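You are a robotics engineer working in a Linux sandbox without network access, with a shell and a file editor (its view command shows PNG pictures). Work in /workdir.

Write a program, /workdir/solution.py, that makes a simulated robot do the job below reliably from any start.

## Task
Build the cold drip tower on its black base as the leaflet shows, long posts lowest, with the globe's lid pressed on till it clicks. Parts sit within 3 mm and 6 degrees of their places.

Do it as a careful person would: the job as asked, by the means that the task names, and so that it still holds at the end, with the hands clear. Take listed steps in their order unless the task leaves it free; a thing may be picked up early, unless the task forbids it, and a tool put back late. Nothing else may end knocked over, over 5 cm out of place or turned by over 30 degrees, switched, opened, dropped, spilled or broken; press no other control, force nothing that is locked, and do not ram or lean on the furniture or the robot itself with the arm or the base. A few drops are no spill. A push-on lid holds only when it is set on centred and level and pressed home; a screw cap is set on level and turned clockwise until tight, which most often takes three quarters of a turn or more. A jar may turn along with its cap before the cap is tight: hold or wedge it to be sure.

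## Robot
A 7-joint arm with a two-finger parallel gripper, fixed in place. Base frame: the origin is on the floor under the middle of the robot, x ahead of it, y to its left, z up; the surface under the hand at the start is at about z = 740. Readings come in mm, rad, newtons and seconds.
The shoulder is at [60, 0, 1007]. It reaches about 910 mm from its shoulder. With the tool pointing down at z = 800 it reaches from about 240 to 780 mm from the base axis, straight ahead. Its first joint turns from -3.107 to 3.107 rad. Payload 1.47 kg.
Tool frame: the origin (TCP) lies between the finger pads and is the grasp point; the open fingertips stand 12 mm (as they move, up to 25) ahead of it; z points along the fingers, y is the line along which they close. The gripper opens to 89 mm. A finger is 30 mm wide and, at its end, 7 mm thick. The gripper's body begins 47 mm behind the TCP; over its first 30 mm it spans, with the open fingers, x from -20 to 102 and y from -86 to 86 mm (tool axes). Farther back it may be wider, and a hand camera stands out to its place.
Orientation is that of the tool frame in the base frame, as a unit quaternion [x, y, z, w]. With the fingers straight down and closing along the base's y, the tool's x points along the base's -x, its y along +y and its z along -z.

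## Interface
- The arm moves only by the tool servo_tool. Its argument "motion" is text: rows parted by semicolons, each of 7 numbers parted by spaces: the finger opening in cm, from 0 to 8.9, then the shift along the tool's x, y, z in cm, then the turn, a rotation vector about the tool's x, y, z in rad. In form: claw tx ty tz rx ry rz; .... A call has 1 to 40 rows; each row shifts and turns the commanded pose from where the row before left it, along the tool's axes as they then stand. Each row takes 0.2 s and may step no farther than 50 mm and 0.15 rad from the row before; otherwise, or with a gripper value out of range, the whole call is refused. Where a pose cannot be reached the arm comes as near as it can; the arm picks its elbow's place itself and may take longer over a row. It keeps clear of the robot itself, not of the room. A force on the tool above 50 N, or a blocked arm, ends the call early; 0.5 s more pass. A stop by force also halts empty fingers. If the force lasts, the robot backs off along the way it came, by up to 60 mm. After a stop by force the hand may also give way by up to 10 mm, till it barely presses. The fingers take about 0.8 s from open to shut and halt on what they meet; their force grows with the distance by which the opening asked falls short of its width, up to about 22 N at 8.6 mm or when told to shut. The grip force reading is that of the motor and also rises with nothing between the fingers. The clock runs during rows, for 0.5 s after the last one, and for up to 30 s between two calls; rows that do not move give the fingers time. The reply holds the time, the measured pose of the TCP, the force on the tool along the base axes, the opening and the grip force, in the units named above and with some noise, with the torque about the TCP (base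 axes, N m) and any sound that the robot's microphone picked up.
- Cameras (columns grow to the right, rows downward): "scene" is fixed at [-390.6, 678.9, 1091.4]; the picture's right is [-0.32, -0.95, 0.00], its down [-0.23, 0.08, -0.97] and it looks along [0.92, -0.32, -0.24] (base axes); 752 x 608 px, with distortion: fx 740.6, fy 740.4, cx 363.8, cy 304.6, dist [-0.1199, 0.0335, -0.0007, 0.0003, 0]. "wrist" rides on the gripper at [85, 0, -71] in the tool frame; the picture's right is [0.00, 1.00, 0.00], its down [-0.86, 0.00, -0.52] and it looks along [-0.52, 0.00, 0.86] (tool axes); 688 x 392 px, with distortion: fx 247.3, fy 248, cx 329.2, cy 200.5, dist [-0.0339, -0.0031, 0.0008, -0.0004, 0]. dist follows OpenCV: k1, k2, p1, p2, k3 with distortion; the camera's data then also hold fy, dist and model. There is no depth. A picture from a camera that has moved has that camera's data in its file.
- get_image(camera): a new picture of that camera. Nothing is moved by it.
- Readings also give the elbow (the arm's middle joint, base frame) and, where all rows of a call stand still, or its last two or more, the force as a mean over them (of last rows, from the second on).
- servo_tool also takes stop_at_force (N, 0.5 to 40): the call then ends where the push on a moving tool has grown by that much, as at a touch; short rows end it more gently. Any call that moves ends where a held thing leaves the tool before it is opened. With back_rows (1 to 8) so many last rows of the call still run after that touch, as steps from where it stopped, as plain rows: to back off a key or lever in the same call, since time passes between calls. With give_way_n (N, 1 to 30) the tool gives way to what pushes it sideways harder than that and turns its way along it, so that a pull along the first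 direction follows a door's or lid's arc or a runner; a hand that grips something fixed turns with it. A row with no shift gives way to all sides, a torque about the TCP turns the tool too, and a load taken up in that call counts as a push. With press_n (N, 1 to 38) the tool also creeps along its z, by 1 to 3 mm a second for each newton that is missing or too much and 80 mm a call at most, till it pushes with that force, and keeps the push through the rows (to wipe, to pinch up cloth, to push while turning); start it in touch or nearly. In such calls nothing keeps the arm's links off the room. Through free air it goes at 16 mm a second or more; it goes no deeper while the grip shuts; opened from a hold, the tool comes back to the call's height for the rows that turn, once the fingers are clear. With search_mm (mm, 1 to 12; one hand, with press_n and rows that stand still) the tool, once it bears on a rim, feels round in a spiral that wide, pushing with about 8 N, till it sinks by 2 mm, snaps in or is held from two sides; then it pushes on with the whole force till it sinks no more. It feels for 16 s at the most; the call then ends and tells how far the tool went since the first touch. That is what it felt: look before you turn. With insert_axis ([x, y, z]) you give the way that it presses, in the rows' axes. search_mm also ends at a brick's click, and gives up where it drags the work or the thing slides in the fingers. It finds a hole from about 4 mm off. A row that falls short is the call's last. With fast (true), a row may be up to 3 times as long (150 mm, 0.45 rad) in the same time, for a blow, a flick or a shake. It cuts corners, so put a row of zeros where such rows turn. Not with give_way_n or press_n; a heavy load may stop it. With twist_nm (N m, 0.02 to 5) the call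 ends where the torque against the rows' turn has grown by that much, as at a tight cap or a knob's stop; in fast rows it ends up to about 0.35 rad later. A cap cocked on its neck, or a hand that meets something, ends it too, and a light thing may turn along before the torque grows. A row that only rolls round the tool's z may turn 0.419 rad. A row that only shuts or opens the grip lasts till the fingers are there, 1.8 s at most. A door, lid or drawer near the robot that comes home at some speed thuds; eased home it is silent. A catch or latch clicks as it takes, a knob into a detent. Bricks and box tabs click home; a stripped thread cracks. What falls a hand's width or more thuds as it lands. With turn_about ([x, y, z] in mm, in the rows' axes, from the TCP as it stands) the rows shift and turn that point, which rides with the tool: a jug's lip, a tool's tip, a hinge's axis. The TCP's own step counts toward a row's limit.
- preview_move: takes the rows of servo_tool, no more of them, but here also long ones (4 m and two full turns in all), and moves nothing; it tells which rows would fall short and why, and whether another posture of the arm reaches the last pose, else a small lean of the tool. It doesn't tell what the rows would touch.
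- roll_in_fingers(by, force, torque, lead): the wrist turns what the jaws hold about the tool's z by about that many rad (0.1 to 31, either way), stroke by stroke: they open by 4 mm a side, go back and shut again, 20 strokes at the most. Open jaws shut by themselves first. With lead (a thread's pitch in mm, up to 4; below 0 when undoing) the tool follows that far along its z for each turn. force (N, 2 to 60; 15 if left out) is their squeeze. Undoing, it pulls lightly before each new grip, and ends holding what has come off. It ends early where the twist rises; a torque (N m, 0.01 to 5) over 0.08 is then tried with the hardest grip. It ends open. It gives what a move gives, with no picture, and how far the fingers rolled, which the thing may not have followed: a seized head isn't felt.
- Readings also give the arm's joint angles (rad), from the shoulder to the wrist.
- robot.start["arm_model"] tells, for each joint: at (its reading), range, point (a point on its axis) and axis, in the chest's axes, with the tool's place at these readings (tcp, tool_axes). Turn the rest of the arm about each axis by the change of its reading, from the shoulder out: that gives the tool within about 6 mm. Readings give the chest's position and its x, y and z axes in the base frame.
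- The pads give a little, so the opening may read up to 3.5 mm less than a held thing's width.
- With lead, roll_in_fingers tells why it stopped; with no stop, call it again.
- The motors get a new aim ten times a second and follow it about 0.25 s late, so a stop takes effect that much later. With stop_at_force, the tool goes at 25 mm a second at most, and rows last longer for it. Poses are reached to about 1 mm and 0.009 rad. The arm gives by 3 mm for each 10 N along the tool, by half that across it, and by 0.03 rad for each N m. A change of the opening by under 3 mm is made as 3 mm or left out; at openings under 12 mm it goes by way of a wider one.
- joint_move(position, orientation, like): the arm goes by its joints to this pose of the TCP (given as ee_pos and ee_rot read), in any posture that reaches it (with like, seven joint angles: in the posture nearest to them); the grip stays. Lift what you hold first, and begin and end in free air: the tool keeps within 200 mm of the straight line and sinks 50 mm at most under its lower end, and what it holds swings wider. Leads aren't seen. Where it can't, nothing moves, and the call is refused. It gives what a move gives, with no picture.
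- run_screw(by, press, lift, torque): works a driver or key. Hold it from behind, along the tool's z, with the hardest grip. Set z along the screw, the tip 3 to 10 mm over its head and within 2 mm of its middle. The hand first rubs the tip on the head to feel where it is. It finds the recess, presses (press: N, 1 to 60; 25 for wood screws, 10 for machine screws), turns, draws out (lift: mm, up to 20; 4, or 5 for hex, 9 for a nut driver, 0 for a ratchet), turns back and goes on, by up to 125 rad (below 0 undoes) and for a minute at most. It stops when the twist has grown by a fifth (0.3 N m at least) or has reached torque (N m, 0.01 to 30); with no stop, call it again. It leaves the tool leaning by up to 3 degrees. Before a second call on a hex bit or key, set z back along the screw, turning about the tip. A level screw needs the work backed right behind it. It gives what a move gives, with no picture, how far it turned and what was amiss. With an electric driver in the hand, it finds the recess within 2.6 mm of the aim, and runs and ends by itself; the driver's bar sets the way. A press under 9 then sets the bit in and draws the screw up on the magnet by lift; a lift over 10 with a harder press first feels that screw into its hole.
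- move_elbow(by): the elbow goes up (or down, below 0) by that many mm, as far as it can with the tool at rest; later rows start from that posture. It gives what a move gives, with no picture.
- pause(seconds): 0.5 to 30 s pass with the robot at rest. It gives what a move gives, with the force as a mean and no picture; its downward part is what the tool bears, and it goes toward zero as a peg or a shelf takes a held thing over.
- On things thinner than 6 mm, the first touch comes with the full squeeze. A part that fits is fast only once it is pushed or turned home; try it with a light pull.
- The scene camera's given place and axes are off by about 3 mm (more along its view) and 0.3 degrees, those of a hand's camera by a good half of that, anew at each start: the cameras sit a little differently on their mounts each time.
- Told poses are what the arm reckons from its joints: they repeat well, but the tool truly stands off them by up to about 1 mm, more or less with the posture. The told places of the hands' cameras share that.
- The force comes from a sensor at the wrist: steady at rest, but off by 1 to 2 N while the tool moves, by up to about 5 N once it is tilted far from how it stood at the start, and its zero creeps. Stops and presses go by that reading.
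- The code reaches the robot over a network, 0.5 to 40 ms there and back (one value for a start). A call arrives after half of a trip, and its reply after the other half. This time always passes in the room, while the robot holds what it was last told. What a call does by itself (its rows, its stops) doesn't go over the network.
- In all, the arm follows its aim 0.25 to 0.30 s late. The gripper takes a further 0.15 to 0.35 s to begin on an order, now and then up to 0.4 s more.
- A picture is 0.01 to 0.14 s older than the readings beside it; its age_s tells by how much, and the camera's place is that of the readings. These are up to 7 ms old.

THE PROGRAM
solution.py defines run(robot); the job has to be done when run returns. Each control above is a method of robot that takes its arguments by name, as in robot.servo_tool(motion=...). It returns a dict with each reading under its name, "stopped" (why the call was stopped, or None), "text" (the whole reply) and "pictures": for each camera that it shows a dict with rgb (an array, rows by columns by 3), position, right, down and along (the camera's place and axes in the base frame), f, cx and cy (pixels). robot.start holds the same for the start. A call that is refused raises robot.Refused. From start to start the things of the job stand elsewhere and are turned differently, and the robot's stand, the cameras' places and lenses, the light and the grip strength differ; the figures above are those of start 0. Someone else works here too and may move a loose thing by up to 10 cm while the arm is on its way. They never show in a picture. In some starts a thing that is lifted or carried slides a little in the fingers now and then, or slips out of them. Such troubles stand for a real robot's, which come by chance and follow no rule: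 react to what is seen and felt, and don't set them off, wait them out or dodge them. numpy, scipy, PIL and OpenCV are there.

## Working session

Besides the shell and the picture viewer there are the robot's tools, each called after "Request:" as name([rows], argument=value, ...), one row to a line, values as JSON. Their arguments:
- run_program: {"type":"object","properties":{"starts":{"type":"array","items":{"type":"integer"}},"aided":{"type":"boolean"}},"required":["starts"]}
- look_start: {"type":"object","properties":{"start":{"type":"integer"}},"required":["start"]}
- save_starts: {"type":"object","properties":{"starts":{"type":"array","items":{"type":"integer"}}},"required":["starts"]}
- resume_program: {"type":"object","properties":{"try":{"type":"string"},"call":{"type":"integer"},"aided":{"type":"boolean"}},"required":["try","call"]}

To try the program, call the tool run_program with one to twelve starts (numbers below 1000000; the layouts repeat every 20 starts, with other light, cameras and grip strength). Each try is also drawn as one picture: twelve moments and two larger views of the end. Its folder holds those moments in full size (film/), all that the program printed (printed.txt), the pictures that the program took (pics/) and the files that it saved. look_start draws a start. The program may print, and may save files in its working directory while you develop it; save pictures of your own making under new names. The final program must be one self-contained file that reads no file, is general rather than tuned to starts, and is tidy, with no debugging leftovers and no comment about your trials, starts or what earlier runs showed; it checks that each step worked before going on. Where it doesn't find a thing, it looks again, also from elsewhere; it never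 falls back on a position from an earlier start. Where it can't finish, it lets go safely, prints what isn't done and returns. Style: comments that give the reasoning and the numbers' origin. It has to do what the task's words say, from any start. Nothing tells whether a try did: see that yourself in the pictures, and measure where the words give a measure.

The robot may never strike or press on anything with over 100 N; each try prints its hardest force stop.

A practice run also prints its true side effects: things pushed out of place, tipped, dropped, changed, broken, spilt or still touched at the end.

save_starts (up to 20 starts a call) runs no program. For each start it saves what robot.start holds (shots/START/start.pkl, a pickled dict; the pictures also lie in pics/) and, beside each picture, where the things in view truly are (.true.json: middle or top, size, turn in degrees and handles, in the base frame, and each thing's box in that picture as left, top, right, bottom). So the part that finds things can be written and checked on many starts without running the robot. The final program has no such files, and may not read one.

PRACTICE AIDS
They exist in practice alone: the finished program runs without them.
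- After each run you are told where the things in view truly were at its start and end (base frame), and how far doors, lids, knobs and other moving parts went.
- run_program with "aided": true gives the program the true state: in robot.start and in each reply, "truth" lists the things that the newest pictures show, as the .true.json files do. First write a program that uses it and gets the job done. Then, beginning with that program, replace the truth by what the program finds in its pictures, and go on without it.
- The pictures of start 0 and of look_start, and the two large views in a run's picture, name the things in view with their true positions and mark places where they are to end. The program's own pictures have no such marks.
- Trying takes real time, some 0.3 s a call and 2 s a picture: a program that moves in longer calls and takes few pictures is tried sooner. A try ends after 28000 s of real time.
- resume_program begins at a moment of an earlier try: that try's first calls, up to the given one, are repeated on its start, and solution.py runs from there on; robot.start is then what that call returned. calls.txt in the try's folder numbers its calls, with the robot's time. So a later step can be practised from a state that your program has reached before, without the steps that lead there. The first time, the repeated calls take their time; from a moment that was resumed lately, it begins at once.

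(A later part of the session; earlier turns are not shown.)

```bash
cd /workdir && cat src/40_plan.py
```

```text
# ------------------------------------------------------------------------------------------- planning

DOWN = np.diag([1.0, -1.0, -1.0])   # the tool pointing down with its camera on the +x side
CAMERA_PLACE = np.array([85.0, 0.0, -71.0])                                      # in tool axes, from the task
CAMERA_AXES = np.array([[0, 1, 0], [-0.857, 0, -0.515], [-0.515, 0, 0.857]]).T   # right, down, along


def to_polar(tcp, tool):
    """A pose as seen from the shoulder's axis: distance, bearing, height, the tool's lean (about the outward
    and the sideways direction; below 0 about the latter points it outward) and its twist (0: camera outward)."""
    bearing = np.arctan2(tcp[1], tcp[0] - SHOULDER[0])
    local = turn_z(-bearing) @ tool @ DOWN
    lean = turn_between(UP, local[:, 2])
    twist = turn(-lean) @ local
    return np.array([flat_gap(tcp, SHOULDER), bearing, tcp[2], lean[0], lean[1], np.arctan2(twist[1, 0], twist[0, 0])])


def from_polar(polar):
    polar = np.asarray(polar, float)
    tcp = SHOULDER * [1, 1, 0] + polar[..., :1] * level(polar[..., 1]) + polar[..., 2:3] * UP
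    return tcp, turn_z(polar[..., 1]) @ turn(polar[..., 3:6] * [1, 1, 0]) @ turn_z(polar[..., 5]) @ DOWN


def dot(a, b):
    return np.sum(a * b, -1, keepdims=True)


def posture(tcp, tool):
    """How the arm stands at each pose with its elbow up: elbow, wrist, flange, and a strain that is 0 in
    comfort and 1 at a limit. The lengths are those of the arm's model: upper arm 297.7, forearm 351.2 with its
    axis 12.75 degrees off the line to the wrist, then 76 across and 247 along the tool."""
    along = tool[..., 2]
    flange = tcp - 247 * along
    outward = unit(np.cross(along, np.cross(UP, flange - SHOULDER)))
    across = outward
    for _ in range(4):
        wrist = flange - 76 * across
        span = np.linalg.norm(wrist - SHOULDER, axis=-1, keepdims=True)
        line = (wrist - SHOULDER) / span
        above = unit(UP - line * line[..., 2:])
        cosine = np.clip((297.7 ** 2 + span ** 2 - 351.2 ** 2) / (2 * 297.7 * span), -1, 1)
        elbow = SHOULDER + 297.7 * (cosine * line + np.sqrt(1 - cosine ** 2) * above)
        forearm = unit(wrist - elbow)
        forearm = np.cos(0.2225) * forearm + np.sin(0.2225) * np.cross(np.cross(above, line), forearm)
        bend = forearm - along * dot(forearm, along)
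        across = unit(bend + 0.05 * outward)
    roll = np.arctan2(dot(np.cross(across, tool[..., 0]), along), dot(across, tool[..., 0]))
    strains = [ramp(span, 590, 645), ramp(span, 265, 195),                    # stretched out, folded up
               ramp(np.linalg.norm(bend, axis=-1, keepdims=True), 0.45, 0.16),   # the wrist straight, where it flips
               ramp(dot(forearm, along), -0.3, -0.75),                        # the wrist bent back on the forearm
               ramp(dot(across, outward), 0.2, -0.5),                         # the forearm rolled over
               ramp(np.abs(roll), 1.7, 2.65)]                                 # the last joint ends at 3.05
    return elbow, wrist, flange, np.max(strains, 0)[..., 0]


@functools.lru_cache(maxsize=None)
def hand_points(opening):
    """Points on the hand, how far the hand may stand out between them and past its rough model, and the
    numbers of a few of them, one in each 25 mm cube, that serve for a first rough test."""
    blocks = hand_blocks(opening)
    fine = [index < 8 and index % 4 < 2 for index in range(len(blocks))]
    skins = [block_skin(corners, 5 if near else 10) for corners, near in zip(blocks, fine)]
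    points = np.concatenate(skins)
    _, few, cubes = np.unique(points // 25, axis=0, return_index=True, return_inverse=True)
    return points, np.repeat(np.where(fine, 0.0, 2.5), [len(skin) for skin in skins]), few, cubes.ravel()


def room(points, slack, things, bench=True):
    """For each row of points, the least distance to the things and to the bench, less the points' slack."""
    least = (points[..., 2] - BENCH - slack).min(-1) if bench else np.full(points.shape[:-2], 99.0)
    for thing in things:
        least = np.minimum(least, (thing.distance(points) - slack).min(-1))
    return least


def hand_room(tcp, tool, opening, things, bench=True):
    """The same for the hand at each of the poses; it is exact up to 25 mm."""
    points, slack, few, cubes = hand_points(round(2 * opening) / 2)
    least = (tcp[:, 2:] + tool[:, 2] @ points.T - BENCH - slack).min(1) if bench else np.full(len(tcp), 99.0)
    rough = tcp[:, None] + points[few] @ tool.transpose(0, 2, 1)
    for thing in things:
        close = thing.distance(rough) < 60
        poses, near = close.any(1), close.any(0)[cubes]
        if poses.any():
            placed = tcp[poses, None] + points[near] @ tool[poses].transpose(0, 2, 1)
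            least[poses] = np.minimum(least[poses], room(placed, slack[near], [thing], bench=False))
    return least


def arm_room(tcp, tool, things):
    """The same for the forearm and wrist, taken as 110 and 92 mm thick; the elbow strays a little from the top."""
    elbow, wrist, flange, _ = posture(tcp, tool)
    spine = np.concatenate([np.linspace(elbow, wrist, 14, axis=1), np.linspace(wrist, flange, 4, axis=1),
                            np.linspace(flange, tcp - 170 * tool[..., 2], 4, axis=1)], 1)
    return room(spine, np.r_[np.full(14, 55.0), np.full(8, 46.0)], things)


# How each kind is held: the height on it where the pads' middle goes, its width there, how far the fingertips
# reach past that, and how far it is lifted and lowered in a straight line to clear its seat.
HOLDS = {
    'carafe': (65, 43.6, 8, 25), 'long post': (80, 18, 12, 25), 'short post': (56, 18, 12, 25),
    'plate': (6.5, 53.7, 5, 35), 'cylinder': (62, 53.7, 10, 40), 'disc': (31, 11.7, 4.5, 55),
    'spreader': (11.5, 55.8, 4.5, 20), 'globe': (87, 47.3, 8, 35), 'lid': (12.5, 51.7, 5.5, 20),
    'rod': (90, 18, 5.5, 92),
}
# Further holds, for moving aside a part that lies with its usual hold out of reach: height and width again.
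SIDE_HOLDS = {'carafe': [(20, 66.2)], 'long post': [(50, 18), (18, 18)], 'short post': [(35, 18), (15, 18)],
              'cylinder': [(42, 53.7)], 'globe': [(47, 74.2)], 'rod': [(56, 6), (36, 6)]}
# How far over its seat a part's foot enters what it goes into, and at what height it bears if it misses.
SEATS = {
    'carafe': (6, 6), 'long post': (12, 10.5), 'short post': (11, 10.5), 'plate': (23, 23), 'cylinder': (28, 14),
    'disc': (43, 43), 'spreader': (6, 6), 'upper plate': (12, 12), 'globe': (21, 11), 'lid': (6, 6), 'rod': (79, 79),
}
BACK_OFF = 55.0   # the hand comes and goes along its own axis over this distance

# The hand's pose in a thing's own axes, and the height and width at which the pads meet the thing.
Grasp = collections.namedtuple('Grasp', 'tcp tool height width')
# The hand's pose on a thing where it stands, the opening that it comes and goes with, and how awkward that is.
Stance = collections.namedtuple('Stance', 'tcp tool grasp opening cost')


def grasp_on(thing, height, width, pitch, spin):
    """The grasp that pinches a thing across its axis, pitched about the line between the pads and spun about
    that axis."""
    tool = turn_z(spin) @ turn([0, -pitch, 0]) @ DOWN
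    # A plate is too wide for the hand, so one finger goes into its hole. The flat pad meets the hole's wall
    # with its corners, 17 mm from the middle, and the other pad meets the rim at 71.
    pinch = height * UP + (44 * level(spin + np.pi / 2) if thing.kind == 'plate' else 0)
    # Pitched fingers take the thing nearer their lower corner, which keeps that corner off what lies beneath.
    tcp = pinch - tool @ [-8 * np.sin(pitch), 0, fingertip(width) - HOLDS[thing.kind][2]]
    if thing.tilt > 1 and width < 20:
        # A slim thing that lies is taken with the other corner, which stays 2 mm over what it lies on.
        under = np.array([np.sign(pitch), 0, 0])
        depth = np.clip(thing.place(pinch)[2] - BENCH, 4, max(width / 2, 6)) - 2
        corners = tcp + np.array([[-15, 0, fingertip(width)], [15, 0, fingertip(width)]]) @ tool.T
        tcp = tcp - under * max((corners @ under).max() - depth, 0)
    return Grasp(tcp, tool, height, width)


def grasps_on(thing, aside):
    """All grasps worth trying, each with the angle between the hand and the thing's axis and with how poor it is."""
    fallen, plate = thing.tilt > 0.1, thing.kind == 'plate'
    holds = [HOLDS[thing.kind][:2]] + SIDE_HOLDS.get(thing.kind, []) * (aside and fallen)
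    # A plate is best pinched half way between two of its small holes, where the posts' pins come through.
    offs = np.radians(np.arange(-60, 60, 12)) if plate else [0]
    for pitch in np.radians(sorted(range(-120, 121, 8) if fallen else range(-96, 97, 8), key=abs)):
        for off in offs:
            for hold in holds:
                yield grasp_on(thing, *hold, pitch, off - np.pi / 6 * plate), abs(pitch), off ** 2 + (hold != holds[0])
    if plate and aside and fallen:   # on its edge it is pinched by its faces, with the fingertips 22 mm in from the rim
        for off in offs:
            for roll in (0, np.pi):
                tool = turn_z(off) @ turn([0, -np.pi / 2, 0]) @ turn_z(np.pi / 2 + roll)
                yield Grasp(6 * UP - (49 + fingertip(12)) * tool[:, 2], tool, 6, 12), np.pi / 2, 0


def best_stance(thing, grasp, others, placing=False, failed=()):
    """The best way for the hand to stand on a thing with this grasp, or None; it shuns stances like the failed ones.
    The grasp may be spun freely about the thing's axis, but by thirds where a plate's holes have to meet the posts."""
    width, rise, fallen = grasp.width, HOLDS[thing.kind][3], thing.tilt > 0.1
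    by_thirds = thing.kind == 'plate' and not (fallen and placing)
    spins = np.radians(np.arange(0, 360, 120 if by_thirds else 10))
    if fallen and thing.kind != 'plate':   # one of the spins has the pads side by side and level
        spins += np.arctan2(thing.axes[2, 1], thing.axes[2, 0])
    spun = thing.axes @ turn_z(spins)
    tcp, tool = thing.foot + spun @ grasp.tcp, spun @ grasp.tool
    strain = np.max([posture(place, tool)[3] for place in (tcp, tcp - BACK_OFF * tool[..., 2], tcp + rise * UP)], 0)
    keep = (strain < 1) & (hand_room(tcp, tool, width, []) > (-3 if placing and not fallen else 0.8))
    if not keep.any():
        return None
    tcp, tool, strain = tcp[keep], tool[keep], strain[keep]
    back, above = tcp - BACK_OFF * tool[..., 2], tcp + rise * UP
    twist = np.array([to_polar(*pose)[5] for pose in zip(tcp, tool)])
    links = np.minimum(arm_room(tcp, tool, others), arm_room(back, tool, others))
    cost = (3 * strain ** 2 + 0.15 * twist ** 2 + 1.5 * np.arccos(np.clip(-tool[:, 2, 2], -1, 1)) ** 2
            + np.where(links > 0, 4 * ramp(links, 30, 0) ** 2, np.inf))
    for stance in failed:
        cost += 3 * ((np.linalg.norm(tcp - stance.tcp, axis=1) < 15) & (np.sum(tool * stance.tool, (1, 2)) > 2.85))
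    shut = np.minimum(hand_room(tcp, tool, width, others, bench=False), hand_room(above, tool, width, others))
    # Inside the cylinder the fingers, whose model is a little stout, have room for 2.5 mm a side and no more.
    inside = placing and thing.kind == 'disc' and thing.foot[2] > BENCH + 50
    best = None
    for gap in (2.5,) if inside else (2.5, 6.0) if placing else (4.0, 7.0, 10.0):
        opening = min(width + 2 * gap, 88)
        clear = np.min([shut] + [hand_room(tcp + share * (back - tcp), tool, opening, others, bench=False)
                                 for share in (0, 0.25, 0.5, 1)], 0)
        total = cost + np.where(clear > (-2 if inside else 0.5), 3 * ramp(clear, 8, -2) ** 2, np.inf) + 1.0 / gap
        if fallen:   # pads that are not level come nearer to the bench as they open, and its height is known to 2 mm
            total[hand_room(tcp, tool, opening, []) < 0.8 + 4 * np.abs(tool[:, 2, 1])] = np.inf
        i = np.argmin(total)
        if np.isfinite(total[i]) and (best is None or total[i] < best.cost):
            best = Stance(tcp[i], tool[i], grasp, opening, total[i])
    return best


def plan_move(thing, goals, others, failed=(), aside=False):
    """The stance for picking a thing up that serves best also at one of the goals, and that goal. The goals all
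    have the same tilt, and each comes with what it costs later on. Gives None twice if there is no way."""
    best, least = (None, None), np.inf
    itself, tilt, soonest = Thing(thing.kind, (0, 0, 0)), goals[0][0].tilt, min(later for _, later in goals)
    # The hand has to lean at least by the difference between its angle to the thing's axis and the thing's tilt.
    trials = [(grasp, poor + (angle - tilt) ** 2, 1.5 * (angle - thing.tilt) ** 2, 1.5 * (angle - tilt) ** 2)
              for grasp, angle, poor in grasps_on(thing, aside)]
    for grasp, poor, lean_here, lean_there in sorted(trials, key=lambda trial: sum(trial[1:])):
        if poor + lean_here + lean_there + soonest > least:
            break
        if hand_room(grasp.tcp[None], grasp.tool[None], grasp.width + 2, [itself], bench=False) < -0.3:
            continue
        pick = best_stance(thing, grasp, others, failed=failed)
        for goal, later in goals if pick else []:
            if poor + pick.cost + lean_there + later < least:
                cost = poor + pick.cost + cost_of(best_stance(goal, grasp, others, placing=True))
                if cost + later < least:
                    best, least = (pick._replace(cost=cost), goal), cost + later
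    return best


def cost_of(stance):
    return stance.cost if stance else np.inf


def lying_on(thing, others):
    """Those of the others that lifting the thing would take along."""
    skin = thing.place(thing.shape.skin(6))
    swept = skin + np.arange(5, HOLDS[thing.kind][3], 5)[:, None, None] * UP
    return [other for other in others if other.middle[2] > thing.middle[2] and other.distance(swept).min() < -3]


def plan_shove(thing, others):
    """A level stroke of the shut fingertips that pushes a part about 45 mm toward free room: the hand's first
    place, its axes and its last place. Gives None if there is no room even for that."""
    skin = thing.place(thing.shape.skin(5))
    ways = level(np.radians(np.arange(0, 360, 15)))
    clear = room(skin + np.multiply.outer([0, 15, 30, 45], ways)[:, :, None], 0, others, bench=False)
    base = next(other for other in others if other.kind == 'base')
    # The hand has room from about 200 mm off the tower's middle, and works best 470 mm from the shoulder's axis.
    worth = [min(gap, 30) + min(flat_gap(end, base.foot), 200) / 3 - abs(flat_gap(end, SHOULDER) - 470) / 6
             for gap, end in zip(clear[-1], thing.heart + 45 * ways)]
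    # Hands that are nearly upright and little twisted come first.
    leans = [(0, 0), *(0.4 * ways[::3, :2]), *(0.8 * ways[::3, :2])]
    tools = from_polar([[*to_polar(thing.heart, DOWN)[:3], *lean, twist] for lean in leans
                        for twist in sorted(np.arange(-2, 2.1, 0.5), key=abs)])[1]
    lowest = np.r_[thing.heart[:2], skin[:, 2].min()] - fingertip(0) * tools[..., 2]
    lowest[:, 2] += np.abs(tools[:, 2, :2]) @ [15, 7]   # for the fingertips' lowest corner
    # The fingertips pass just over what the part lies on, or else over the posts' board or a plate beside it.
    for i, lift in itertools.product(np.argsort(worth)[::-1], (3, 13)):
        if clear[1:, i].min() < min(clear[0, i], 0) - 1:   # it would push something else along
            continue
        first, fits = lowest + lift * UP, np.arange(len(tools))
        for _ in range(20):
            first[hand_room(first, tools, 0, [thing], bench=False) < 3] -= 5 * ways[i]
        for along, off in itertools.product((0, 50, 17, 34), (0, 25, BACK_OFF)):
            tcp, tool = (first + along * ways[i] - off * tools[..., 2])[fits], tools[fits]
            fits = fits[(hand_room(tcp, tool, 0, others if along else others + [thing]) > 1.5)
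                        & (arm_room(tcp, tool, others) > 0) & (posture(tcp, tool)[3] < 0.9)]
        if len(fits):
            return first[fits[0]], tools[fits[0]], first[fits[0]] + 50 * ways[i]
    return None


def polar_path(corners):
    """Poses along straight lines in polar terms, a row of the servo apart at most."""
    steps = [corners[0][None]]
    for a, b in zip(corners[:-1], corners[1:]):
        change = np.abs(b - a)
        length = np.linalg.norm([change[0], change[2], change[1] * max(a[0], b[0])])
        count = int(max(length / 36, (np.linalg.norm(change[3:5]) + change[5] + change[1]) / 0.13)) + 1
        steps.append(np.linspace(a, b, count + 1)[1:])
    return from_polar(np.concatenate(steps))


def plan_path(start, end, opening, load, things, floor):
    """A path between two polar poses: the lowest one from the floor up that is in reach and leaves 25 mm round the
    hand, the arm and the load (points in tool axes), or near its ends about as much as there is at those ends."""

    def raised(polar, height, ease):
        """A pose over this one; where that is out of reach it is drawn in, and its lean is eased."""
        polar = polar.copy()
        polar[2] = max(polar[2], height)
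        polar[3:5] *= ease
        while polar[0] > 300 and np.linalg.norm(posture(*from_polar(polar))[1] - SHOULDER) > 625:
            polar[0] -= 10
        return polar

    best, least = None, np.inf
    lowest = max(min(start[2], end[2]), floor)
    for height in [lowest, *np.arange(max(start[2], end[2], floor), 1240, 35)]:
        for ease in (1.0, 0.4) if np.abs([start[3:5], end[3:5]]).max() > 0.2 else (1.0,):
            tcp, tool = polar_path([start, raised(start, height, 1), raised(start, height, ease),
                                    raised(end, height, ease), raised(end, height, 1), end])
            clear = np.minimum(hand_room(tcp, tool, opening, things), arm_room(tcp, tool, things))
            if len(load):
                clear = np.minimum(clear, room(tcp[:, None] + load @ tool.transpose(0, 2, 1), 0, things))
            from_ends = [np.maximum(clear[i], 0) - 1 + 0.2 * np.linalg.norm(tcp - tcp[i], axis=1) for i in (0, -1)]
            wanted = np.minimum(25, np.min(from_ends, 0))
            strain = posture(tcp, tool)[3]
            flaw = np.max(wanted - clear, initial=0) + 15 * (strain[1:-1] >= 1).any()
            if flaw + (height - lowest) / 100 < least:
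                best, least = (tcp, tool), flaw + (height - lowest) / 100
            if flaw == 0:
                return best
    return best


def looking_at(point, eye, twist=0.0):
    """The tool's pose with its camera at eye and the point a little above the picture's middle, where the
    fingers do not cover it. The camera is on the hand's outer side, or so much twisted away from there."""
    sight = unit(point - eye)
    right = turn_z(twist) @ unit(np.cross(eye - SHOULDER, UP))
    right = unit(right - sight * (right @ sight))
    along = turn(-0.25 * right) @ sight
    tool = Rotation.from_matrix(np.c_[right, np.cross(along, right), along] @ CAMERA_AXES.T).as_matrix()
    return eye - tool @ CAMERA_PLACE, tool


def viewpoints(point, distance, count, opening, things):
    """Poses of the hand that show a point from so many different sides."""
    bearing = np.arctan2(point[1], point[0] - SHOULDER[0])
    sights = unit(np.array([np.tan(slant) * level(bearing + side) + UP for slant in (0.3, 0.6, 0.85)
                            for side in np.radians(np.arange(0, 360, 30))]))
    eyes = np.concatenate([point + scale * distance * sights for scale in (1, 1.25, 1.6)])
    sights = np.tile(sights, (3, 1))
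    tcp, tool = (np.array(column) for column in zip(*[looking_at(point, eye) for eye in eyes]))
    clear = np.minimum(hand_room(tcp, tool, opening, things), arm_room(tcp, tool, things))
    blockers = [thing for thing in things if thing.distance(point) > 10]
    covered = np.array([hidden(point[None], eye, blockers)[0] for eye in eyes])
    strain = posture(tcp, tool)[3]
    # The fingertips stay above the height of the loose parts, as one of those may not be where it was seen.
    usable = (strain < 0.9) & (clear > 25) & (tcp[:, 2] > BENCH + 145)
    far = np.linalg.norm(eyes - point, axis=1) / distance
    worth = np.where(usable, -2.5 * strain - 0.5 * covered - 0.4 * far, -np.inf)
    chosen = []
    while len(chosen) < count and np.isfinite(worth).any():
        apart = np.min([np.linalg.norm(sights - sights[i], axis=1) for i in chosen], 0) if chosen else 1 - sights[:, 2]
        chosen.append(np.argmax(worth + np.minimum(apart, 0.9)))
        worth[chosen[-1]] = -np.inf
    return [(tcp[i], tool[i]) for i in chosen]
```

```bash
cd /workdir && cat src/45_order.py src/50_arm.py
```

```text
# ------------------------------------------------------------------------------------ the order of work

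# The leaflet's steps: the kind of part, the step whose part gives its place, and its foot's height over that one's.
STEPS = ([('base', None, 0), ('carafe', 0, 16)] + [('long post', 0, 16)] * 3
         + [('plate', 0, 112), ('cylinder', 5, -16), ('disc', 6, 31), ('spreader', 6, 68)] + [('short post', 5, 12)] * 3
         + [('plate', 5, 82), ('globe', 12, -9), ('lid', 13, 90), ('rod', 14, -61)])
AWKWARD = 5.0   # a move's cost at which it comes near the arm's limits or within a few mm of other things
# A fallen part that no grasp can set upright is first put down at this tilt, in degrees. From under 50 it then
# drops onto its foot; the others stay lying, but where the hand can take them better.
TILTS_ASIDE = {'plate': 40, 'disc': 45, 'globe': 59, 'cylinder': 70, 'rod': 86, 'long post': 90, 'short post': 90,
               'carafe': 106}


def goal_on(tower):
    """Where the next part belongs, going by the tower as it stands."""
    kind, step, height = STEPS[len(tower)]
    foot = tower[step].foot + height * UP
    if kind.endswith('post'):
        foot += tower[step].axes @ POST_PLACES[sum(thing.kind == kind for thing in tower)]
    return Thing(kind, foot, turn_z(tower[step].yaw))


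class Scene:
    """What is known to stand where, and what to move next."""

    def __init__(self):
        self.furniture, self.loose, self.tower = [], [], []
        self.bare = np.zeros((0, 4))   # points of the bench, each with the radius of bare wood round it
        self.set_aside = []            # the kinds that have been set aside, once for each time
        self.failed = []               # the stances in which a part could not be taken since the tower last grew
        self.foreseen = False          # whether all steps to come have been thought through for these places

    def things(self, *but):
        return without(self.furniture + self.loose + self.tower, *but)

    def stance_for(self, thing, goal, others):
        return plan_move(thing, [(goal, 0)], others, self.failed)[0]

    def next_move(self):
        """The part to move next, the stance to take it in (None if there is none) and its place aside, if any.
        A part that is in the way, or that the growing tower would put out of reach, is set aside in good time."""
        tower, loose, due = list(self.tower), list(self.loose), None
        while len(tower) < len(STEPS) and not (due and self.foreseen):
            goal = goal_on(tower)
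            # The near posts stand in the way of the far ones; the far plate is best taken while the tower is low.
            parts = sorted((thing for thing in loose if thing.kind == goal.kind),
                           key=lambda thing: flat_gap(thing.foot, SHOULDER), reverse=goal.kind == 'plate')
            thing, stance = parts[0] if parts else None, None
            for part in parts:
                others = without(self.furniture + loose + tower, part)
                trial = None if lying_on(part, loose) else self.stance_for(part, goal, others)
                if cost_of(trial) < cost_of(stance):
                    thing, stance = part, trial
                if cost_of(stance) < AWKWARD:
                    break
            if thing and cost_of(stance) > AWKWARD:
                remedy = self.remedy(thing, goal, cost_of(stance), loose, tower)
                if remedy:
                    return remedy
            if not due and not stance:
                return thing, None, None
            due = due or (thing, stance, None)
            loose = without(loose, thing)
            tower.append(goal)
        self.foreseen = True
        return due

    def remedy(self, thing, goal, cost, loose, tower):
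        """A move aside that makes this thing's move to its goal clearly easier, or None."""
        for rider in lying_on(thing, loose):
            return self.move_aside(rider, AWKWARD)
        near = [other for other in without(loose, thing) if flat_gap(other.middle, thing.middle) < other.span + 110]
        near = sorted(near, key=lambda other: flat_gap(other.middle, thing.middle))[:2]
        for other in near:
            others = without(self.furniture + loose + tower, thing, other)
            if cost_of(self.stance_for(thing, goal, others)) < min(cost - 1.5, AWKWARD):
                move = self.move_aside(other, AWKWARD)
                if move:
                    return move
        move = self.move_aside(thing, cost - 1.5)
        if not move and near and thing.tilt > 0.1 and np.isinf(cost):   # it may be hemmed in even for that
            return self.move_aside(near[0], AWKWARD)
        return move

    def move_aside(self, thing, bound):
        """The easiest move of a part to a place from which its move to the tower costs less than the bound."""
        if self.set_aside.count(thing.kind) >= 5 or lying_on(thing, self.things(thing)):
            return None
        best, least = None, np.inf
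        for upright in (True, False) if thing.tilt > 0.1 else (True,):
            laters = {place: later for place, later in self.places_aside(thing, upright)
                      if later < bound and flat_gap(place.foot, thing.foot) > 30}
            if laters:
                stance, place = plan_move(thing, list(laters.items()), self.things(thing), self.failed, aside=True)
                if stance and stance.cost + laters[place] < least:
                    best, least = (thing, stance, place), stance.cost + laters[place]
            if least < AWKWARD + 2:
                break
        return best

    def places_aside(self, thing, upright):
        """Places where a part can wait, each with the cost of taking it from there to the tower, the least first."""
        others, tower = self.things(thing), list(self.tower)
        while thing.kind in [kind for kind, _, _ in STEPS[len(tower) + 1:]]:
            tower.append(goal_on(tower))
        done = [kind for kind, _, _ in STEPS[:len(tower)]]
        then = self.furniture + tower + [other for other in without(self.loose, thing) if other.kind not in done]

        def later(place):
            return cost_of(self.stance_for(place, goal_on(tower), then))

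        pairs = []
        if not upright and thing.kind in TILTS_ASIDE:
            tilt = np.radians(TILTS_ASIDE[thing.kind])
            for spot in self.bare_spots(thing.span, others, 3):
                for bearing in to_polar(spot, DOWN)[1] + np.radians([0, 90, 180, 270]):
                    place = Thing(thing.kind, spot, turn(tilt * level(bearing)))
                    place.foot += (spot - place.middle) * [1, 1, 0]
                    place.foot[2] += BENCH - place.place(thing.shape.skin(3))[:, 2].min()
                    # Where it cannot go straight on to the tower, it can still be stood up in a further move.
                    pairs.append((place, min(later(Thing(thing.kind, spot) if tilt < 0.87 else place), 2 * AWKWARD)))
        elif upright and thing.kind != 'rod':   # which does not stand at all
            if thing.kind in ('globe', 'cylinder'):   # they hardly stand on their spouts, which is what the rack is for
                holes = [rack.place(hole) for rack in others if rack.kind == 'rack' for hole in RACK_HOLES]
                feet = [hole - SEATS[thing.kind][0] * UP for hole in holes
                        if all(flat_gap(hole, other.middle) > 45 for other in without(self.loose, thing))]
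            else:
                feet = self.bare_spots(thing.shape.radius, others, 5)
            places = [Thing(thing.kind, foot, turn_z(thing.yaw + spin)) for foot in feet
                      for spin in ((0, 0.7, 1.4) if thing.kind == 'plate' else (0,))]
            pairs = [(place, later(place)) for place in places]
        return sorted(pairs, key=lambda pair: pair[1])

    def bare_spots(self, radius, others, most):
        """Separate spots of bare bench for a part of this radius, with room for the hand and in easy reach."""
        spots = self.bare[self.bare[:, 3] > radius + 15, :3]
        rim = radius * level(np.linspace(0, 2 * np.pi, 16, endpoint=False))
        cage = np.concatenate([share * rim + height * UP for share in (0.5, 1) for height in (5, 50, 100)])
        clear = room(spots[:, None] + cage, 0, others, bench=False)
        from_tower = np.linalg.norm(spots - self.tower[0].foot, axis=1) - radius
        reach = np.linalg.norm((spots - SHOULDER)[:, :2], axis=1)
        worth = np.minimum(clear, 55) - np.abs(from_tower - 220) / 3 - np.abs(reach - 470) / 3
        worth[(clear < 25) | (from_tower < 120)] = -np.inf
        chosen = []
        while len(chosen) < most and np.isfinite(worth).any():
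            chosen.append(spots[np.argmax(worth)])
            worth[np.linalg.norm(spots - chosen[-1], axis=1) < 70] = -np.inf
        return chosen


# -------------------------------------------------------------------------------------------- the arm

SHORT = 'the arm fell short'
HIGH = 1170.0   # at this height the hand is well over the whole tower, which ends at 1050, and over the leaflet


class Arm:
    """Moves the hand by poses in the base frame, and takes the pictures."""

    def __init__(self, robot):
        self.robot = robot
        self.read(robot.start)
        self.aim = (self.tcp, self.tool)   # the pose that the robot holds as commanded
        self.opening = min(self.reply['width'], 89.0)
        self.camera = Camera()
        self.clicks = 0                    # how many the microphone has picked up

    def read(self, reply):
        self.reply = reply
        self.tcp = np.array(reply['ee_pos'], float)
        self.tool = Rotation.from_quat(reply['ee_rot']).as_matrix()
        self.width = float(reply['width'])

    def polar(self):
        """The commanded pose in polar terms. The twist is counted the way round that the last joint took."""
        polar = to_polar(*self.aim)
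        roll = self.reply['joint angles'][6]
        polar[5] = wrap(polar[5] + roll) - roll
        return polar

    def servo(self, poses, rest=0, **options):
        """Runs through the poses, one row each, and rests for some rows. Gives the reason if it was stopped."""
        poses = list(poses)
        poses += [poses[-1] if poses else self.aim] * rest
        for first in range(0, len(poses), 40):
            rows = []
            for tcp, tool in poses[first:first + 40]:
                shift = (tcp - self.aim[0]) @ self.aim[1]
                spin = Rotation.from_matrix(self.aim[1].T @ tool).as_rotvec()
                rows.append(' '.join('%.5f' % value for value in (self.opening / 10, *shift / 10, *spin)))
                self.aim = (tcp, tool)
            try:
                self.read(self.robot.servo_tool(motion='; '.join(rows), **options))
            except self.robot.Refused as refusal:
                self.aim = (self.tcp, self.tool)
                return str(refusal)
            self.clicks += any(sound in str(self.reply.get('heard')) for sound in ('snap', 'click'))
            if self.reply['stopped'] or np.linalg.norm(self.tcp - self.aim[0]) > 8:
                self.aim = (self.tcp, self.tool)
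                return self.reply['stopped'] or SHORT
        # Rows are relative, so the commanded pose is only reckoned. The joints move in steps of about 1 mm at
        # the tool; taking over half of what is read keeps the reckoning true without chasing those steps.
        if rest:
            lag = Rotation.from_matrix(self.aim[1].T @ self.tool).as_rotvec()
            self.aim = ((self.aim[0] + self.tcp) / 2, self.aim[1] @ turn(lag / 2))
        return None

    def line(self, tcp, tool=None, step=30.0, rest=1, **options):
        """A straight move in steps of so many mm."""
        start, axes = self.aim
        spin = Rotation.from_matrix(axes.T @ (axes if tool is None else tool)).as_rotvec()
        count = int(max(np.linalg.norm(tcp - start) / step, np.linalg.norm(spin) / 0.13)) + 1
        shares = np.arange(1, count + 1) / count
        poses = [(start + share * (tcp - start), axes @ turn(share * spin)) for share in shares]
        return self.servo(poses, rest, **options)

    def trim(self, tcp, tool, within=0.45):
        """Steps on until the pose that is read, not only the commanded one, is the wanted one."""
        for _ in range(3):
            spin = Rotation.from_matrix(tool @ self.tool.T).as_rotvec()
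            if np.linalg.norm((tcp - self.tcp) * [1, 1, 0.3]) < within and np.linalg.norm(spin) < 0.006:
                return
            self.line(self.aim[0] + tcp - self.tcp, turn(spin) @ self.aim[1])

    def change_posture(self, control, **arguments):
        """If the robot refuses, the arm carries on in the posture that it has."""
        try:
            self.read(control(**arguments))
        except self.robot.Refused:
            return
        self.aim = (self.tcp, self.tool)

    def raise_elbow(self):
        """All clearances are reckoned with the elbow up, but the arm may start with it, or let it drift, aside."""
        if self.reply['elbow'][2] < posture(self.tcp, self.tool)[0][2] - 30:
            self.change_posture(self.robot.move_elbow, by=300)

    def unwind(self, bearing):
        """Goes by the joints to a high pose with all rolling joints in the middle of their ranges. The upper arm
        leans a little there, so that the pose itself sets the first joint."""
        tcp, tool = from_polar([520, bearing, HIGH, 0, 0, 0])
        self.change_posture(self.robot.joint_move, position=tcp.tolist(), like=[bearing, 0.24, 0, 1.15, 0, 1.75, 0],
                            orientation=Rotation.from_matrix(tool).as_quat().tolist())

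    def grip(self, opening):
        self.opening = float(np.clip(opening, 0, 89))
        self.servo([], rest=2)

    def view(self):
        picture = self.robot.get_image(camera='wrist')['pictures']['wrist']
        return View(picture, self.camera, (self.tcp, self.tool, self.width))
```

```bash
cd /workdir && cat src/30_find.py
```

```text
# ------------------------------------------------------------------------------------- finding things

CELL = 4.0   # of the maps of the bench

# How each kind can come to rest, as (tilt in degrees, height of its lowest point over the bench). Posts stand
# on a 10 mm board, the rod 6 mm up in its stand, and glass may sit in the rack, on a plate or lean on something.
RESTS = {
    'base': [(0, 0)], 'plate': [(0, 0)],
    'long post': [(0, 10)], 'short post': [(0, 10)], 'rod': [(0, 6)],
    'lid': [(0, 0)], 'spreader': [(0, 0)], 'disc': [(0, 0)],
    'carafe': [(0, 0), (90, 0)],
    'cylinder': [(0, 0), (0, 6), (25, 0), (70, 0)],
    'globe': [(0, 0), (0, 13), (25, 0), (59, 0)],
}
# The further rests of parts that have been dropped or knocked: on their sides, leaning on an edge, or on top of
# the posts' board or a plate (10 and 12 mm high) or the rack (34 mm).
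FALLEN = {
    'long post': [(0, 0), (90, 0), (90, 11), (70, 0), (110, 0)],
    'short post': [(0, 0), (90, 0), (90, 11), (70, 0), (110, 0)],
    'rod': [(86, 0), (86, 11)],
    'lid': [(0, 11), (0, 34), (30, 0)], 'spreader': [(0, 11), (0, 34), (30, 0)], 'disc': [(0, 11), (0, 34)],
    'carafe': [(106, 0)], 'cylinder': [(90, 0)],
}


def vote(views, stuff, points):
    """The share of the views that show this stuff at each point."""
    yes, asked = np.zeros(points.shape[:-1]), np.full(points.shape[:-1], 0.1 * len(views))
    for view in views:
        pixels, seen = view.project(points)
        weight = seen * (sample(view.telling(stuff), pixels) / 255)
        yes += np.minimum(sample(view.stuffs[stuff], pixels) / 255, weight)
        asked += weight
    return yes / asked


def bench_map(centre, half):
    """A square grid of points on the bench."""
    steps = np.arange(-half, half + CELL / 2, CELL)
    x, y = np.meshgrid(centre[0] + steps, centre[1] + steps, indexing='ij')
    return np.stack([x, y, np.full_like(x, BENCH)], -1)


def peaks(score, apart, least, most):
    """The cells of a map's highest separate peaks."""
    tops = np.argwhere((score == ndimage.maximum_filter(score, 2 * int(apart / CELL) + 1)) & (score > least))
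    return [tuple(cell) for cell in sorted(tops, key=lambda cell: -score[tuple(cell)])[:most]]


def round_mean(layer, radius):
    size = 2 * int(radius / CELL) + 1
    disc = cv2.getStructuringElement(cv2.MORPH_ELLIPSE, (size, size)).astype(float)
    return cv2.filter2D(layer, -1, disc / disc.sum(), borderType=cv2.BORDER_CONSTANT)


def likeness(thing, views, others):
    """From 0 to 1, how well the thing's silhouette and the patch of its colour cover each other."""
    both, either = 0.0, 100.0
    for view in views:
        if not view.project(thing.middle)[1]:
            continue
        eye = view.pose()[0]
        away = np.linalg.norm(thing.heart - eye)
        own = view.silhouette(thing, thing.shape.bare)
        rim = cv2.dilate(own, np.ones((3, 3), np.uint8), iterations=int(7 * view.focal[0] / away) + 1)
        x, y, w, h = cv2.boundingRect(rim)
        box = np.s_[y:y + h, x:x + w]
        weight = view.telling(thing.shape.stuff)[box] / 255.0 * rim[box]
        for other in others:
            if other is thing or other.shape.stuff == 'wood':
                continue
            apart = np.linalg.norm(np.cross(unit(thing.middle - eye), other.middle - eye))
            if apart < other.span + thing.span * np.linalg.norm(other.middle - eye) / away:
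                covered = view.silhouette(other, other.shape.bare)[box] > 0
                if np.linalg.norm(other.middle - eye) < away and other.shape.stuff != 'glass':
                    weight[covered] = 0
                elif other.shape.stuff == thing.shape.stuff:
                    weight[covered & (own[box] == 0)] = 0
        colour = np.minimum(view.stuffs[thing.shape.stuff][box] / 255.0, weight)
        both += (colour * own[box]).sum()
        either += np.where(own[box], weight, colour).sum()
    if thing.kind == 'disc' and thing.tilt > 1.5:   # on its side only about a quarter of it looks like steel
        return min(4 * both / either, 0.6)
    return both / either


def presence(thing, views, others):
    """From 0 to 1, how well both the edges and the colours in the views speak for a thing just where it is."""
    outlines = [Edges(thing, view, others, 2) for view in views]
    sure = [edges.pull(np.zeros(len(edges.points)), 1.2)[1] for edges in outlines]
    return float(np.sqrt(sum(map(np.sum, sure)) / max(sum(map(len, sure)), 20) * likeness(thing, views, others)))


def overlaps(thing, other):
    """Whether two things would fill much of the same room."""
    if np.linalg.norm(thing.middle - other.middle) > thing.span + other.span:
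        return False
    points = thing.shape.skin(8)
    if thing.shape.radius < 10:   # all the skin of a post can lie on that of another
        points = np.r_[points, points * [0, 0, 1]]
    depth = -other.distance(thing.place(points)).min()
    return depth > min(7, other.shape.radius / 3) or np.linalg.norm(thing.middle - other.middle) < 15


def find_yaw(thing, views):
    """Turns a base or plate so that its three pins or holes fall where the ring through them changes colour."""
    angles = np.radians(np.arange(0, 360, 2))
    ring = thing.place(56 * level(angles) + (24 if thing.kind == 'base' else 12) * UP)
    change = np.zeros(len(angles))
    for view in views:
        seen = view.shows(ring)
        if seen.sum() > 40:
            mixes = sample(view.mixes, view.project(ring)[0])
            around = ndimage.median_filter(mixes, (15, 1), mode='wrap')
            change += seen * np.minimum(np.linalg.norm(mixes - around, axis=1), 3)
    change = ndimage.uniform_filter1d(change.reshape(3, -1).sum(0), 3, mode='wrap')
    thing.axes = thing.axes @ turn_z(angles[np.argmax(change)])


def find_shaft(rod, views, tilts):
    """Turns a rod about its knob to where a thin line of steel leaves that at one of these tilts, if there is one."""
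    axes = np.array([turn(tilt * level(np.radians(np.arange(0, 360, 2)))) for tilt in tilts])
    knob = rod.heart
    steel = vote(views, 'steel', knob - np.arange(15, 80, 4)[:, None] * axes[:, :, None, :, 2]).mean(-1)
    line = steel - ndimage.median_filter(steel, (1, 25), mode='wrap')   # broad grey, such as paper, drops out
    if line.max() > 0.18:
        rod.axes = axes[np.unravel_index(np.argmax(line), line.shape)]
        rod.foot += knob - rod.heart
    return line.max() > 0.18


def settle(thing, views, others, reaches=(8, 4, 3)):
    """Fits a thing that rests somewhere, and gives the share of its outline that lies on edges."""
    heights = BENCH + np.array([0] + [lift for tilt, lift in RESTS[thing.kind] if not tilt])
    yaw = 0.05 * thing.shape.keyed
    if thing.shape.stuff != 'glass' and thing.tilt < 0.1 and np.abs(heights - thing.foot[2]).min() < 0.5:
        return fit([(thing, freedom(5, 0, 0, yaw))], views, others, reaches)[0]
    support = fit([(thing, freedom(5, 3, 0.15, 0.2))], views, others, reaches)[0]
    if thing.tilt > 0.1:   # glass on its 8 mm spout falls over before it leans this far
        return support
    thing.shift(np.r_[0, 0, 0, turn_between(thing.axis, UP)])
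    rest = heights[np.argmin(np.abs(heights - thing.foot[2]))]
    known = abs(rest - thing.foot[2]) < 5
    thing.foot[2] = rest if known else thing.foot[2]
    return fit([(thing, freedom(3, 0 if known else 2, 0, yaw))], views, others, (4, 3))[0]


def rated(thing, views, others):
    """Fits a thing and gives it a score from 0 to 1."""
    thing.score = np.sqrt(settle(thing, views, others) * likeness(thing, views, others))
    return thing


def with_best_lean(glass, views, others):
    """The bulk of the globe or the cylinder, round a point 47 mm up, shows far better than the way it leans.
    So all leans about that point are tried, 10 degrees apart."""
    leans = [tilt * level(bearing) for tilt in np.radians(np.arange(10, 70, 10))
             for bearing in np.arange(0, 2 * np.pi, np.radians(10) / np.sin(tilt))]
    trials = [Thing(glass.kind, glass.foot + 47 * (glass.axis - axes[:, 2]), axes) for axes in turn(leans)]
    trial = rated(max(trials, key=lambda trial: likeness(trial, views, others)), views, others)
    return max(rated(glass, views, others), trial, key=lambda thing: thing.score)


def with_best_end(post, views, others):
    """The long sides of a lying post fix all but its place along its axis and which end is which."""
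    trials = [Thing(post.kind, post.middle + slide * post.axis - axes[:, 2] * post.shape.height / 2, axes)
              for axes in (post.axes, post.axes @ turn([np.pi, 0, 0])) for slide in np.arange(-51, 52, 3)]
    return rated(max(trials, key=lambda trial: presence(trial, views, others)), views, others)


def candidates(kind, rests, views, grid, allowed, others, most):
    """Fitted poses of this kind, each with a score, at so many of the spots that show its colour."""
    shape = SHAPES[kind]
    marks = shape.skin(shape.radius / 2.5)
    marks = marks[marks[:, 2] >= shape.bare]
    heart = marks.mean(0)
    marks = (marks[::len(marks) // 70 + 1] - heart) * 0.93
    poses = []   # for each rest: the axes that it can have, and the height of the heart
    for tilt, lift in rests:
        axes = turn(np.radians(tilt) * level(np.linspace(0, 2 * np.pi, 16 if tilt else 1, endpoint=False)))
        poses.append((axes, BENCH + lift - ((shape.skin(5) - heart) @ axes[0].T)[:, 2].min()))
    score = np.zeros(allowed.shape)
    for height in {round(height / 10) * 10 for _, height in poses}:
        layer = np.zeros(allowed.shape)
        layer[allowed] = vote(views, shape.stuff, grid[allowed] + (height - BENCH) * UP)
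        for other in others:
            if other.shape.stuff == shape.stuff:
                layer[other.distance(grid + (height - BENCH) * UP) < 4] = 0
        score = np.maximum(score, round_mean(layer, shape.radius))
    nudges = (bench_map([0, 0], 12) - BENCH * UP).reshape(-1, 3)
    found = []
    for cell in peaks(score * allowed, max(shape.radius, 20), 0.15, most):
        trials = []
        for axes, height in poses:
            hearts = grid[cell] + (height - BENCH) * UP + nudges[::1 if len(axes) == 1 else 2]
            shares = vote(views, shape.stuff, hearts[:, None, None] + marks @ axes.transpose(0, 2, 1)).mean(-1)
            best = shares.max(0)
            bearings = np.flatnonzero((best >= np.roll(best, 1)) & (best >= np.roll(best, -1)))
            for j in bearings[np.argsort(-best[bearings])][:2]:
                trials.append((best[j], Thing(kind, hearts[np.argmax(shares[:, j])] - axes[j] @ heart, axes[j])))
        for share, thing in trials:
            if share > max(0.2, max(share for share, _ in trials) - 0.12):
                if shape.keyed:
                    settle(thing, views, others, (8,))
                    find_yaw(thing, views)
                if shape.bare and thing.tilt > 0.1 and not find_shaft(thing, views, [thing.tilt]):
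                    continue
                found.append(rated(thing, views, others))
    return found


def fallen_discs(views, spots, others):
    """On its side, at 119 degrees, the disc mirrors the bench. Only its stem and the top of its rim gleam, as a T."""
    top = np.array([0, 23.0, 1.5])
    rim = 23 * level(np.radians(np.arange(45, 136, 7.5))) + 1.5 * UP
    gleams = np.r_[np.outer(np.arange(12, 35, 3), UP), rim] - top
    beside = np.array([(x, 0, z) for x in (-14, 14) for z in (20, 35)] + [(x, 32, 1.5) for x in (-12, 0, 12)]) - top
    axes = turn_z(np.radians(np.arange(0, 360, 10))) @ turn([np.radians(119), 0, 0])
    tops = spots + 41 * UP
    tops = tops[np.argsort(-vote(views, 'steel', tops))[:600]]
    on, off = (vote(views, 'steel', tops[:, None, None] + marks @ axes.transpose(0, 2, 1)).mean(-1)
               for marks in (gleams, beside))
    score, found = on - off, []
    while score.max() > 0.15 and len(found) < 6:
        i, j = np.unravel_index(np.argmax(score), score.shape)
        found.append(rated(Thing('disc', tops[i] - axes[j] @ top, axes[j]), views, others))
        score[np.ix_(np.linalg.norm(tops - tops[i], axis=1) < 25, axes[:, :, 2] @ axes[j, :, 2] > 0.6)] = 0
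    return [disc for disc in found if disc.tilt > 1.5]


def leaning_plate(views, spots, others):
    """A plate on its edge is sought all over, then in ever finer steps, where most of it falls on walnut."""
    own = [view.ignoring([other for other in others if other.shape.stuff == 'walnut']) for view in views]
    ring = level(np.linspace(0, 2 * np.pi, 16, endpoint=False))
    marks = np.r_[68 * ring, 46 * ring[::2], 26 * ring[::4]]

    def best_of(poses):
        """A pose is the middle's place on the bench and a turn about a level axis; the edge stands on the bench."""
        tilts = np.linalg.norm(poses[:, 2:], axis=1)
        middles = np.c_[poses[:, :2], BENCH + 71 * np.sin(tilts) + 6 * np.abs(np.cos(tilts))]
        axes = turn(np.c_[poses[:, 2:], 0 * tilts])
        i = np.argmax(vote(own, 'walnut', middles[:, None] + marks @ axes.transpose(0, 2, 1)).mean(1))
        return poses[i], Thing('plate', middles[i] - 6 * axes[i, :, 2], axes[i])

    walnut = np.max([vote(own, 'walnut', spots + height * UP) for height in (20, 45, 70)], 0)
    places = np.unique(np.round(spots[np.argsort(-walnut)[:1500], :2] / 16), axis=0) * 16
    leans = np.concatenate([tilt * ring[:, :2] for tilt in (0.3, 0.8, 1.3)])
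    pose, plate = best_of(np.array([[*place, *lean] for place in places for lean in leans]))
    steps = np.stack(np.meshgrid(*[(-1, 0, 1)] * 4), -1).reshape(-1, 4) * [8, 8, 0.12, 0.12]
    for scale in (1, 1, 1, 0.5, 0.5, 0.25):
        pose, plate = best_of(pose + scale * steps)
    settle(plate, views, others, (8, 4))
    find_yaw(plate, views)
    return [rated(plate, views, others)]


# Kinds that could be taken for one another are sought together. Large parts come before the small ones of the
# same colour, and glass, which is the faintest, comes last.
GROUPS = [['base'], ['plate'], ['long post', 'short post'], ['rod'], ['lid'], ['spreader'], ['disc'],
          ['carafe', 'cylinder', 'globe']]


def find_parts(wanted, views, grid, allowed, known, fallen=False, floor=0.0):
    """Finds the wanted kinds, each as often as it is listed, clear of the known things."""
    bases = [thing for thing in known if thing.kind == 'base']

    def rank(thing):
        """The kit is laid out within about 450 mm of its base; what stands farther off may be other people's."""
        return thing.score * (1 - 0.4 * ramp(flat_gap(thing.foot, bases[0].foot), 480, 650) if bases else 1)

    found = []
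    for group in GROUPS:
        missing = [kind for kind in wanted if kind in group]
        pool = []
        for kind in dict.fromkeys(missing):
            rests = [(tilt, floor + lift) for tilt, lift in RESTS[kind] + FALLEN.get(kind, []) * fallen]
            paper = [thing for thing in known if thing.kind == 'leaflet' and kind == 'disc']   # it is as grey as steel
            own = [view.ignoring(paper) for view in views] if paper else views
            pool += candidates(kind, rests, own, grid, allowed, known + found, 2 * len(missing) + 2)
            if fallen and not floor and kind in ('disc', 'plate') and allowed.any():
                pool += (fallen_discs if kind == 'disc' else leaning_plate)(own, grid[allowed], known + found)
        for thing in sorted(pool, key=rank, reverse=True):
            if rank(thing) > 0.3 and thing.kind in missing and not any(
                    overlaps(thing, other) for other in known + found if other.shape.stuff != 'wood'):
                missing.remove(thing.kind)
                found.append(thing)
    for i, thing in enumerate(found):
        if thing.kind == 'globe':
            found[i] = with_best_lean(thing, views, without(known + found, thing))
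        elif thing.kind.endswith('post') and thing.tilt > 0.5:
            found[i] = with_best_end(thing, views, without(known + found, thing))
    return found


def best_match(template, angles, allowed):
    """The score, cell and angle at which a template fits best. template(u, v, angle) gives pairs of a map and
    its weights, for offsets u along and v across the angle."""
    offsets = bench_map([0, 0], 260) - BENCH * UP
    best = (-np.inf, None, None)
    for angle in angles:
        pairs = template(offsets @ level(angle), offsets @ level(angle + np.pi / 2), angle)
        score = sum(cv2.filter2D(np.float32(layer), -1, np.float32(weights), borderType=cv2.BORDER_CONSTANT)
                    for layer, weights in pairs)
        cell = np.unravel_index(np.argmax(np.where(allowed, score, -np.inf)), score.shape)
        best = max(best, (score[cell], cell, angle), key=lambda match: match[0])
    return best


def find_bench(views, grid):
    """The cells of the map that are on the bench: all that its largest patch of wood encloses."""
    wood = ndimage.binary_opening(round_mean(vote(views, 'wood', grid), 10) > 0.55, iterations=3)
    labels, count = ndimage.label(wood)
    if not count:
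        return wood
    cells = np.argwhere(labels == 1 + np.argmax(np.bincount(labels.ravel())[1:]))
    return cv2.fillConvexPoly(np.zeros(wood.shape, np.uint8), cv2.convexHull(cells[:, ::-1].astype(np.int32)), 1) > 0


def find_leaflets(views, grid, bench):
    """Leaflets stand on a straight foot with white behind it and wood before it, and lean back by 30 degrees."""
    wood = vote(views, 'wood', grid)
    white = ndimage.grey_closing(vote(views, 'steel', grid), 9) * (1 - wood)
    leaflets = []

    def template(u, v, _):
        along = np.abs(u) < 210
        behind, before = along & (v > 0) & (v < 50), along & (v < 0) & (v > -30)
        ends = (np.abs(np.abs(u) - 230) < 20) & (v > 0) & (v < 50)
        return [(white, (behind * 1.0 - before - ends) / behind.sum()), (wood, -1.0 * behind / behind.sum())]

    allowed = ndimage.binary_erosion(bench, iterations=8)   # the grey floor behind the bench's edge looks much the same
    for _ in range(2):
        score, cell, angle = best_match(template, np.radians(np.arange(0, 360, 5)), allowed)
        if score < 0.3:
            break
        score, cell, angle = best_match(template, angle + np.radians(np.arange(-3, 4)), allowed)
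        leaflets.append(Thing('leaflet', grid[cell], turn_z(angle) @ turn([-np.radians(28), 0, 0])))
        allowed &= np.linalg.norm(grid - grid[cell], axis=-1) > 400
    return leaflets


def find_rack(views, grid, allowed):
    """The rack is wood on wood, so it is known by the edges of its top and of its two holes."""
    top = grid + SHAPES['rack'].height * UP
    slopes, count = np.zeros((2,) + allowed.shape), np.zeros(allowed.shape)
    for view in views:
        pixels, seen = view.project(top)
        seen = ndimage.binary_erosion(seen & (sample(view.open, pixels) > 200))
        light = sample(view.mixes, pixels)[..., 2]
        slopes += seen * np.tanh(np.array(np.gradient(light)) / 0.6)
        count += seen
    slopes /= count + 1

    def template(u, v, angle):
        # The top is lighter than the shadow round it and in its holes.
        holes = np.hypot(np.abs(u) - 45, v) - 23
        lit = ramp(np.minimum(np.minimum(95 - np.abs(u), 42.5 - np.abs(v)), holes), -3, 3)
        weights = np.array(np.gradient(lit)) * np.where(holes < 10, 2, 1)
        return zip(slopes, weights / np.abs(weights).sum())

    score, cell, angle = best_match(template, np.radians(np.arange(0, 180, 5)), allowed)
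    score, cell, angle = best_match(template, angle + np.radians(np.arange(-3, 4)), allowed)
    return [Thing('rack', grid[cell], turn_z(angle))] if score > 0.2 else []
```

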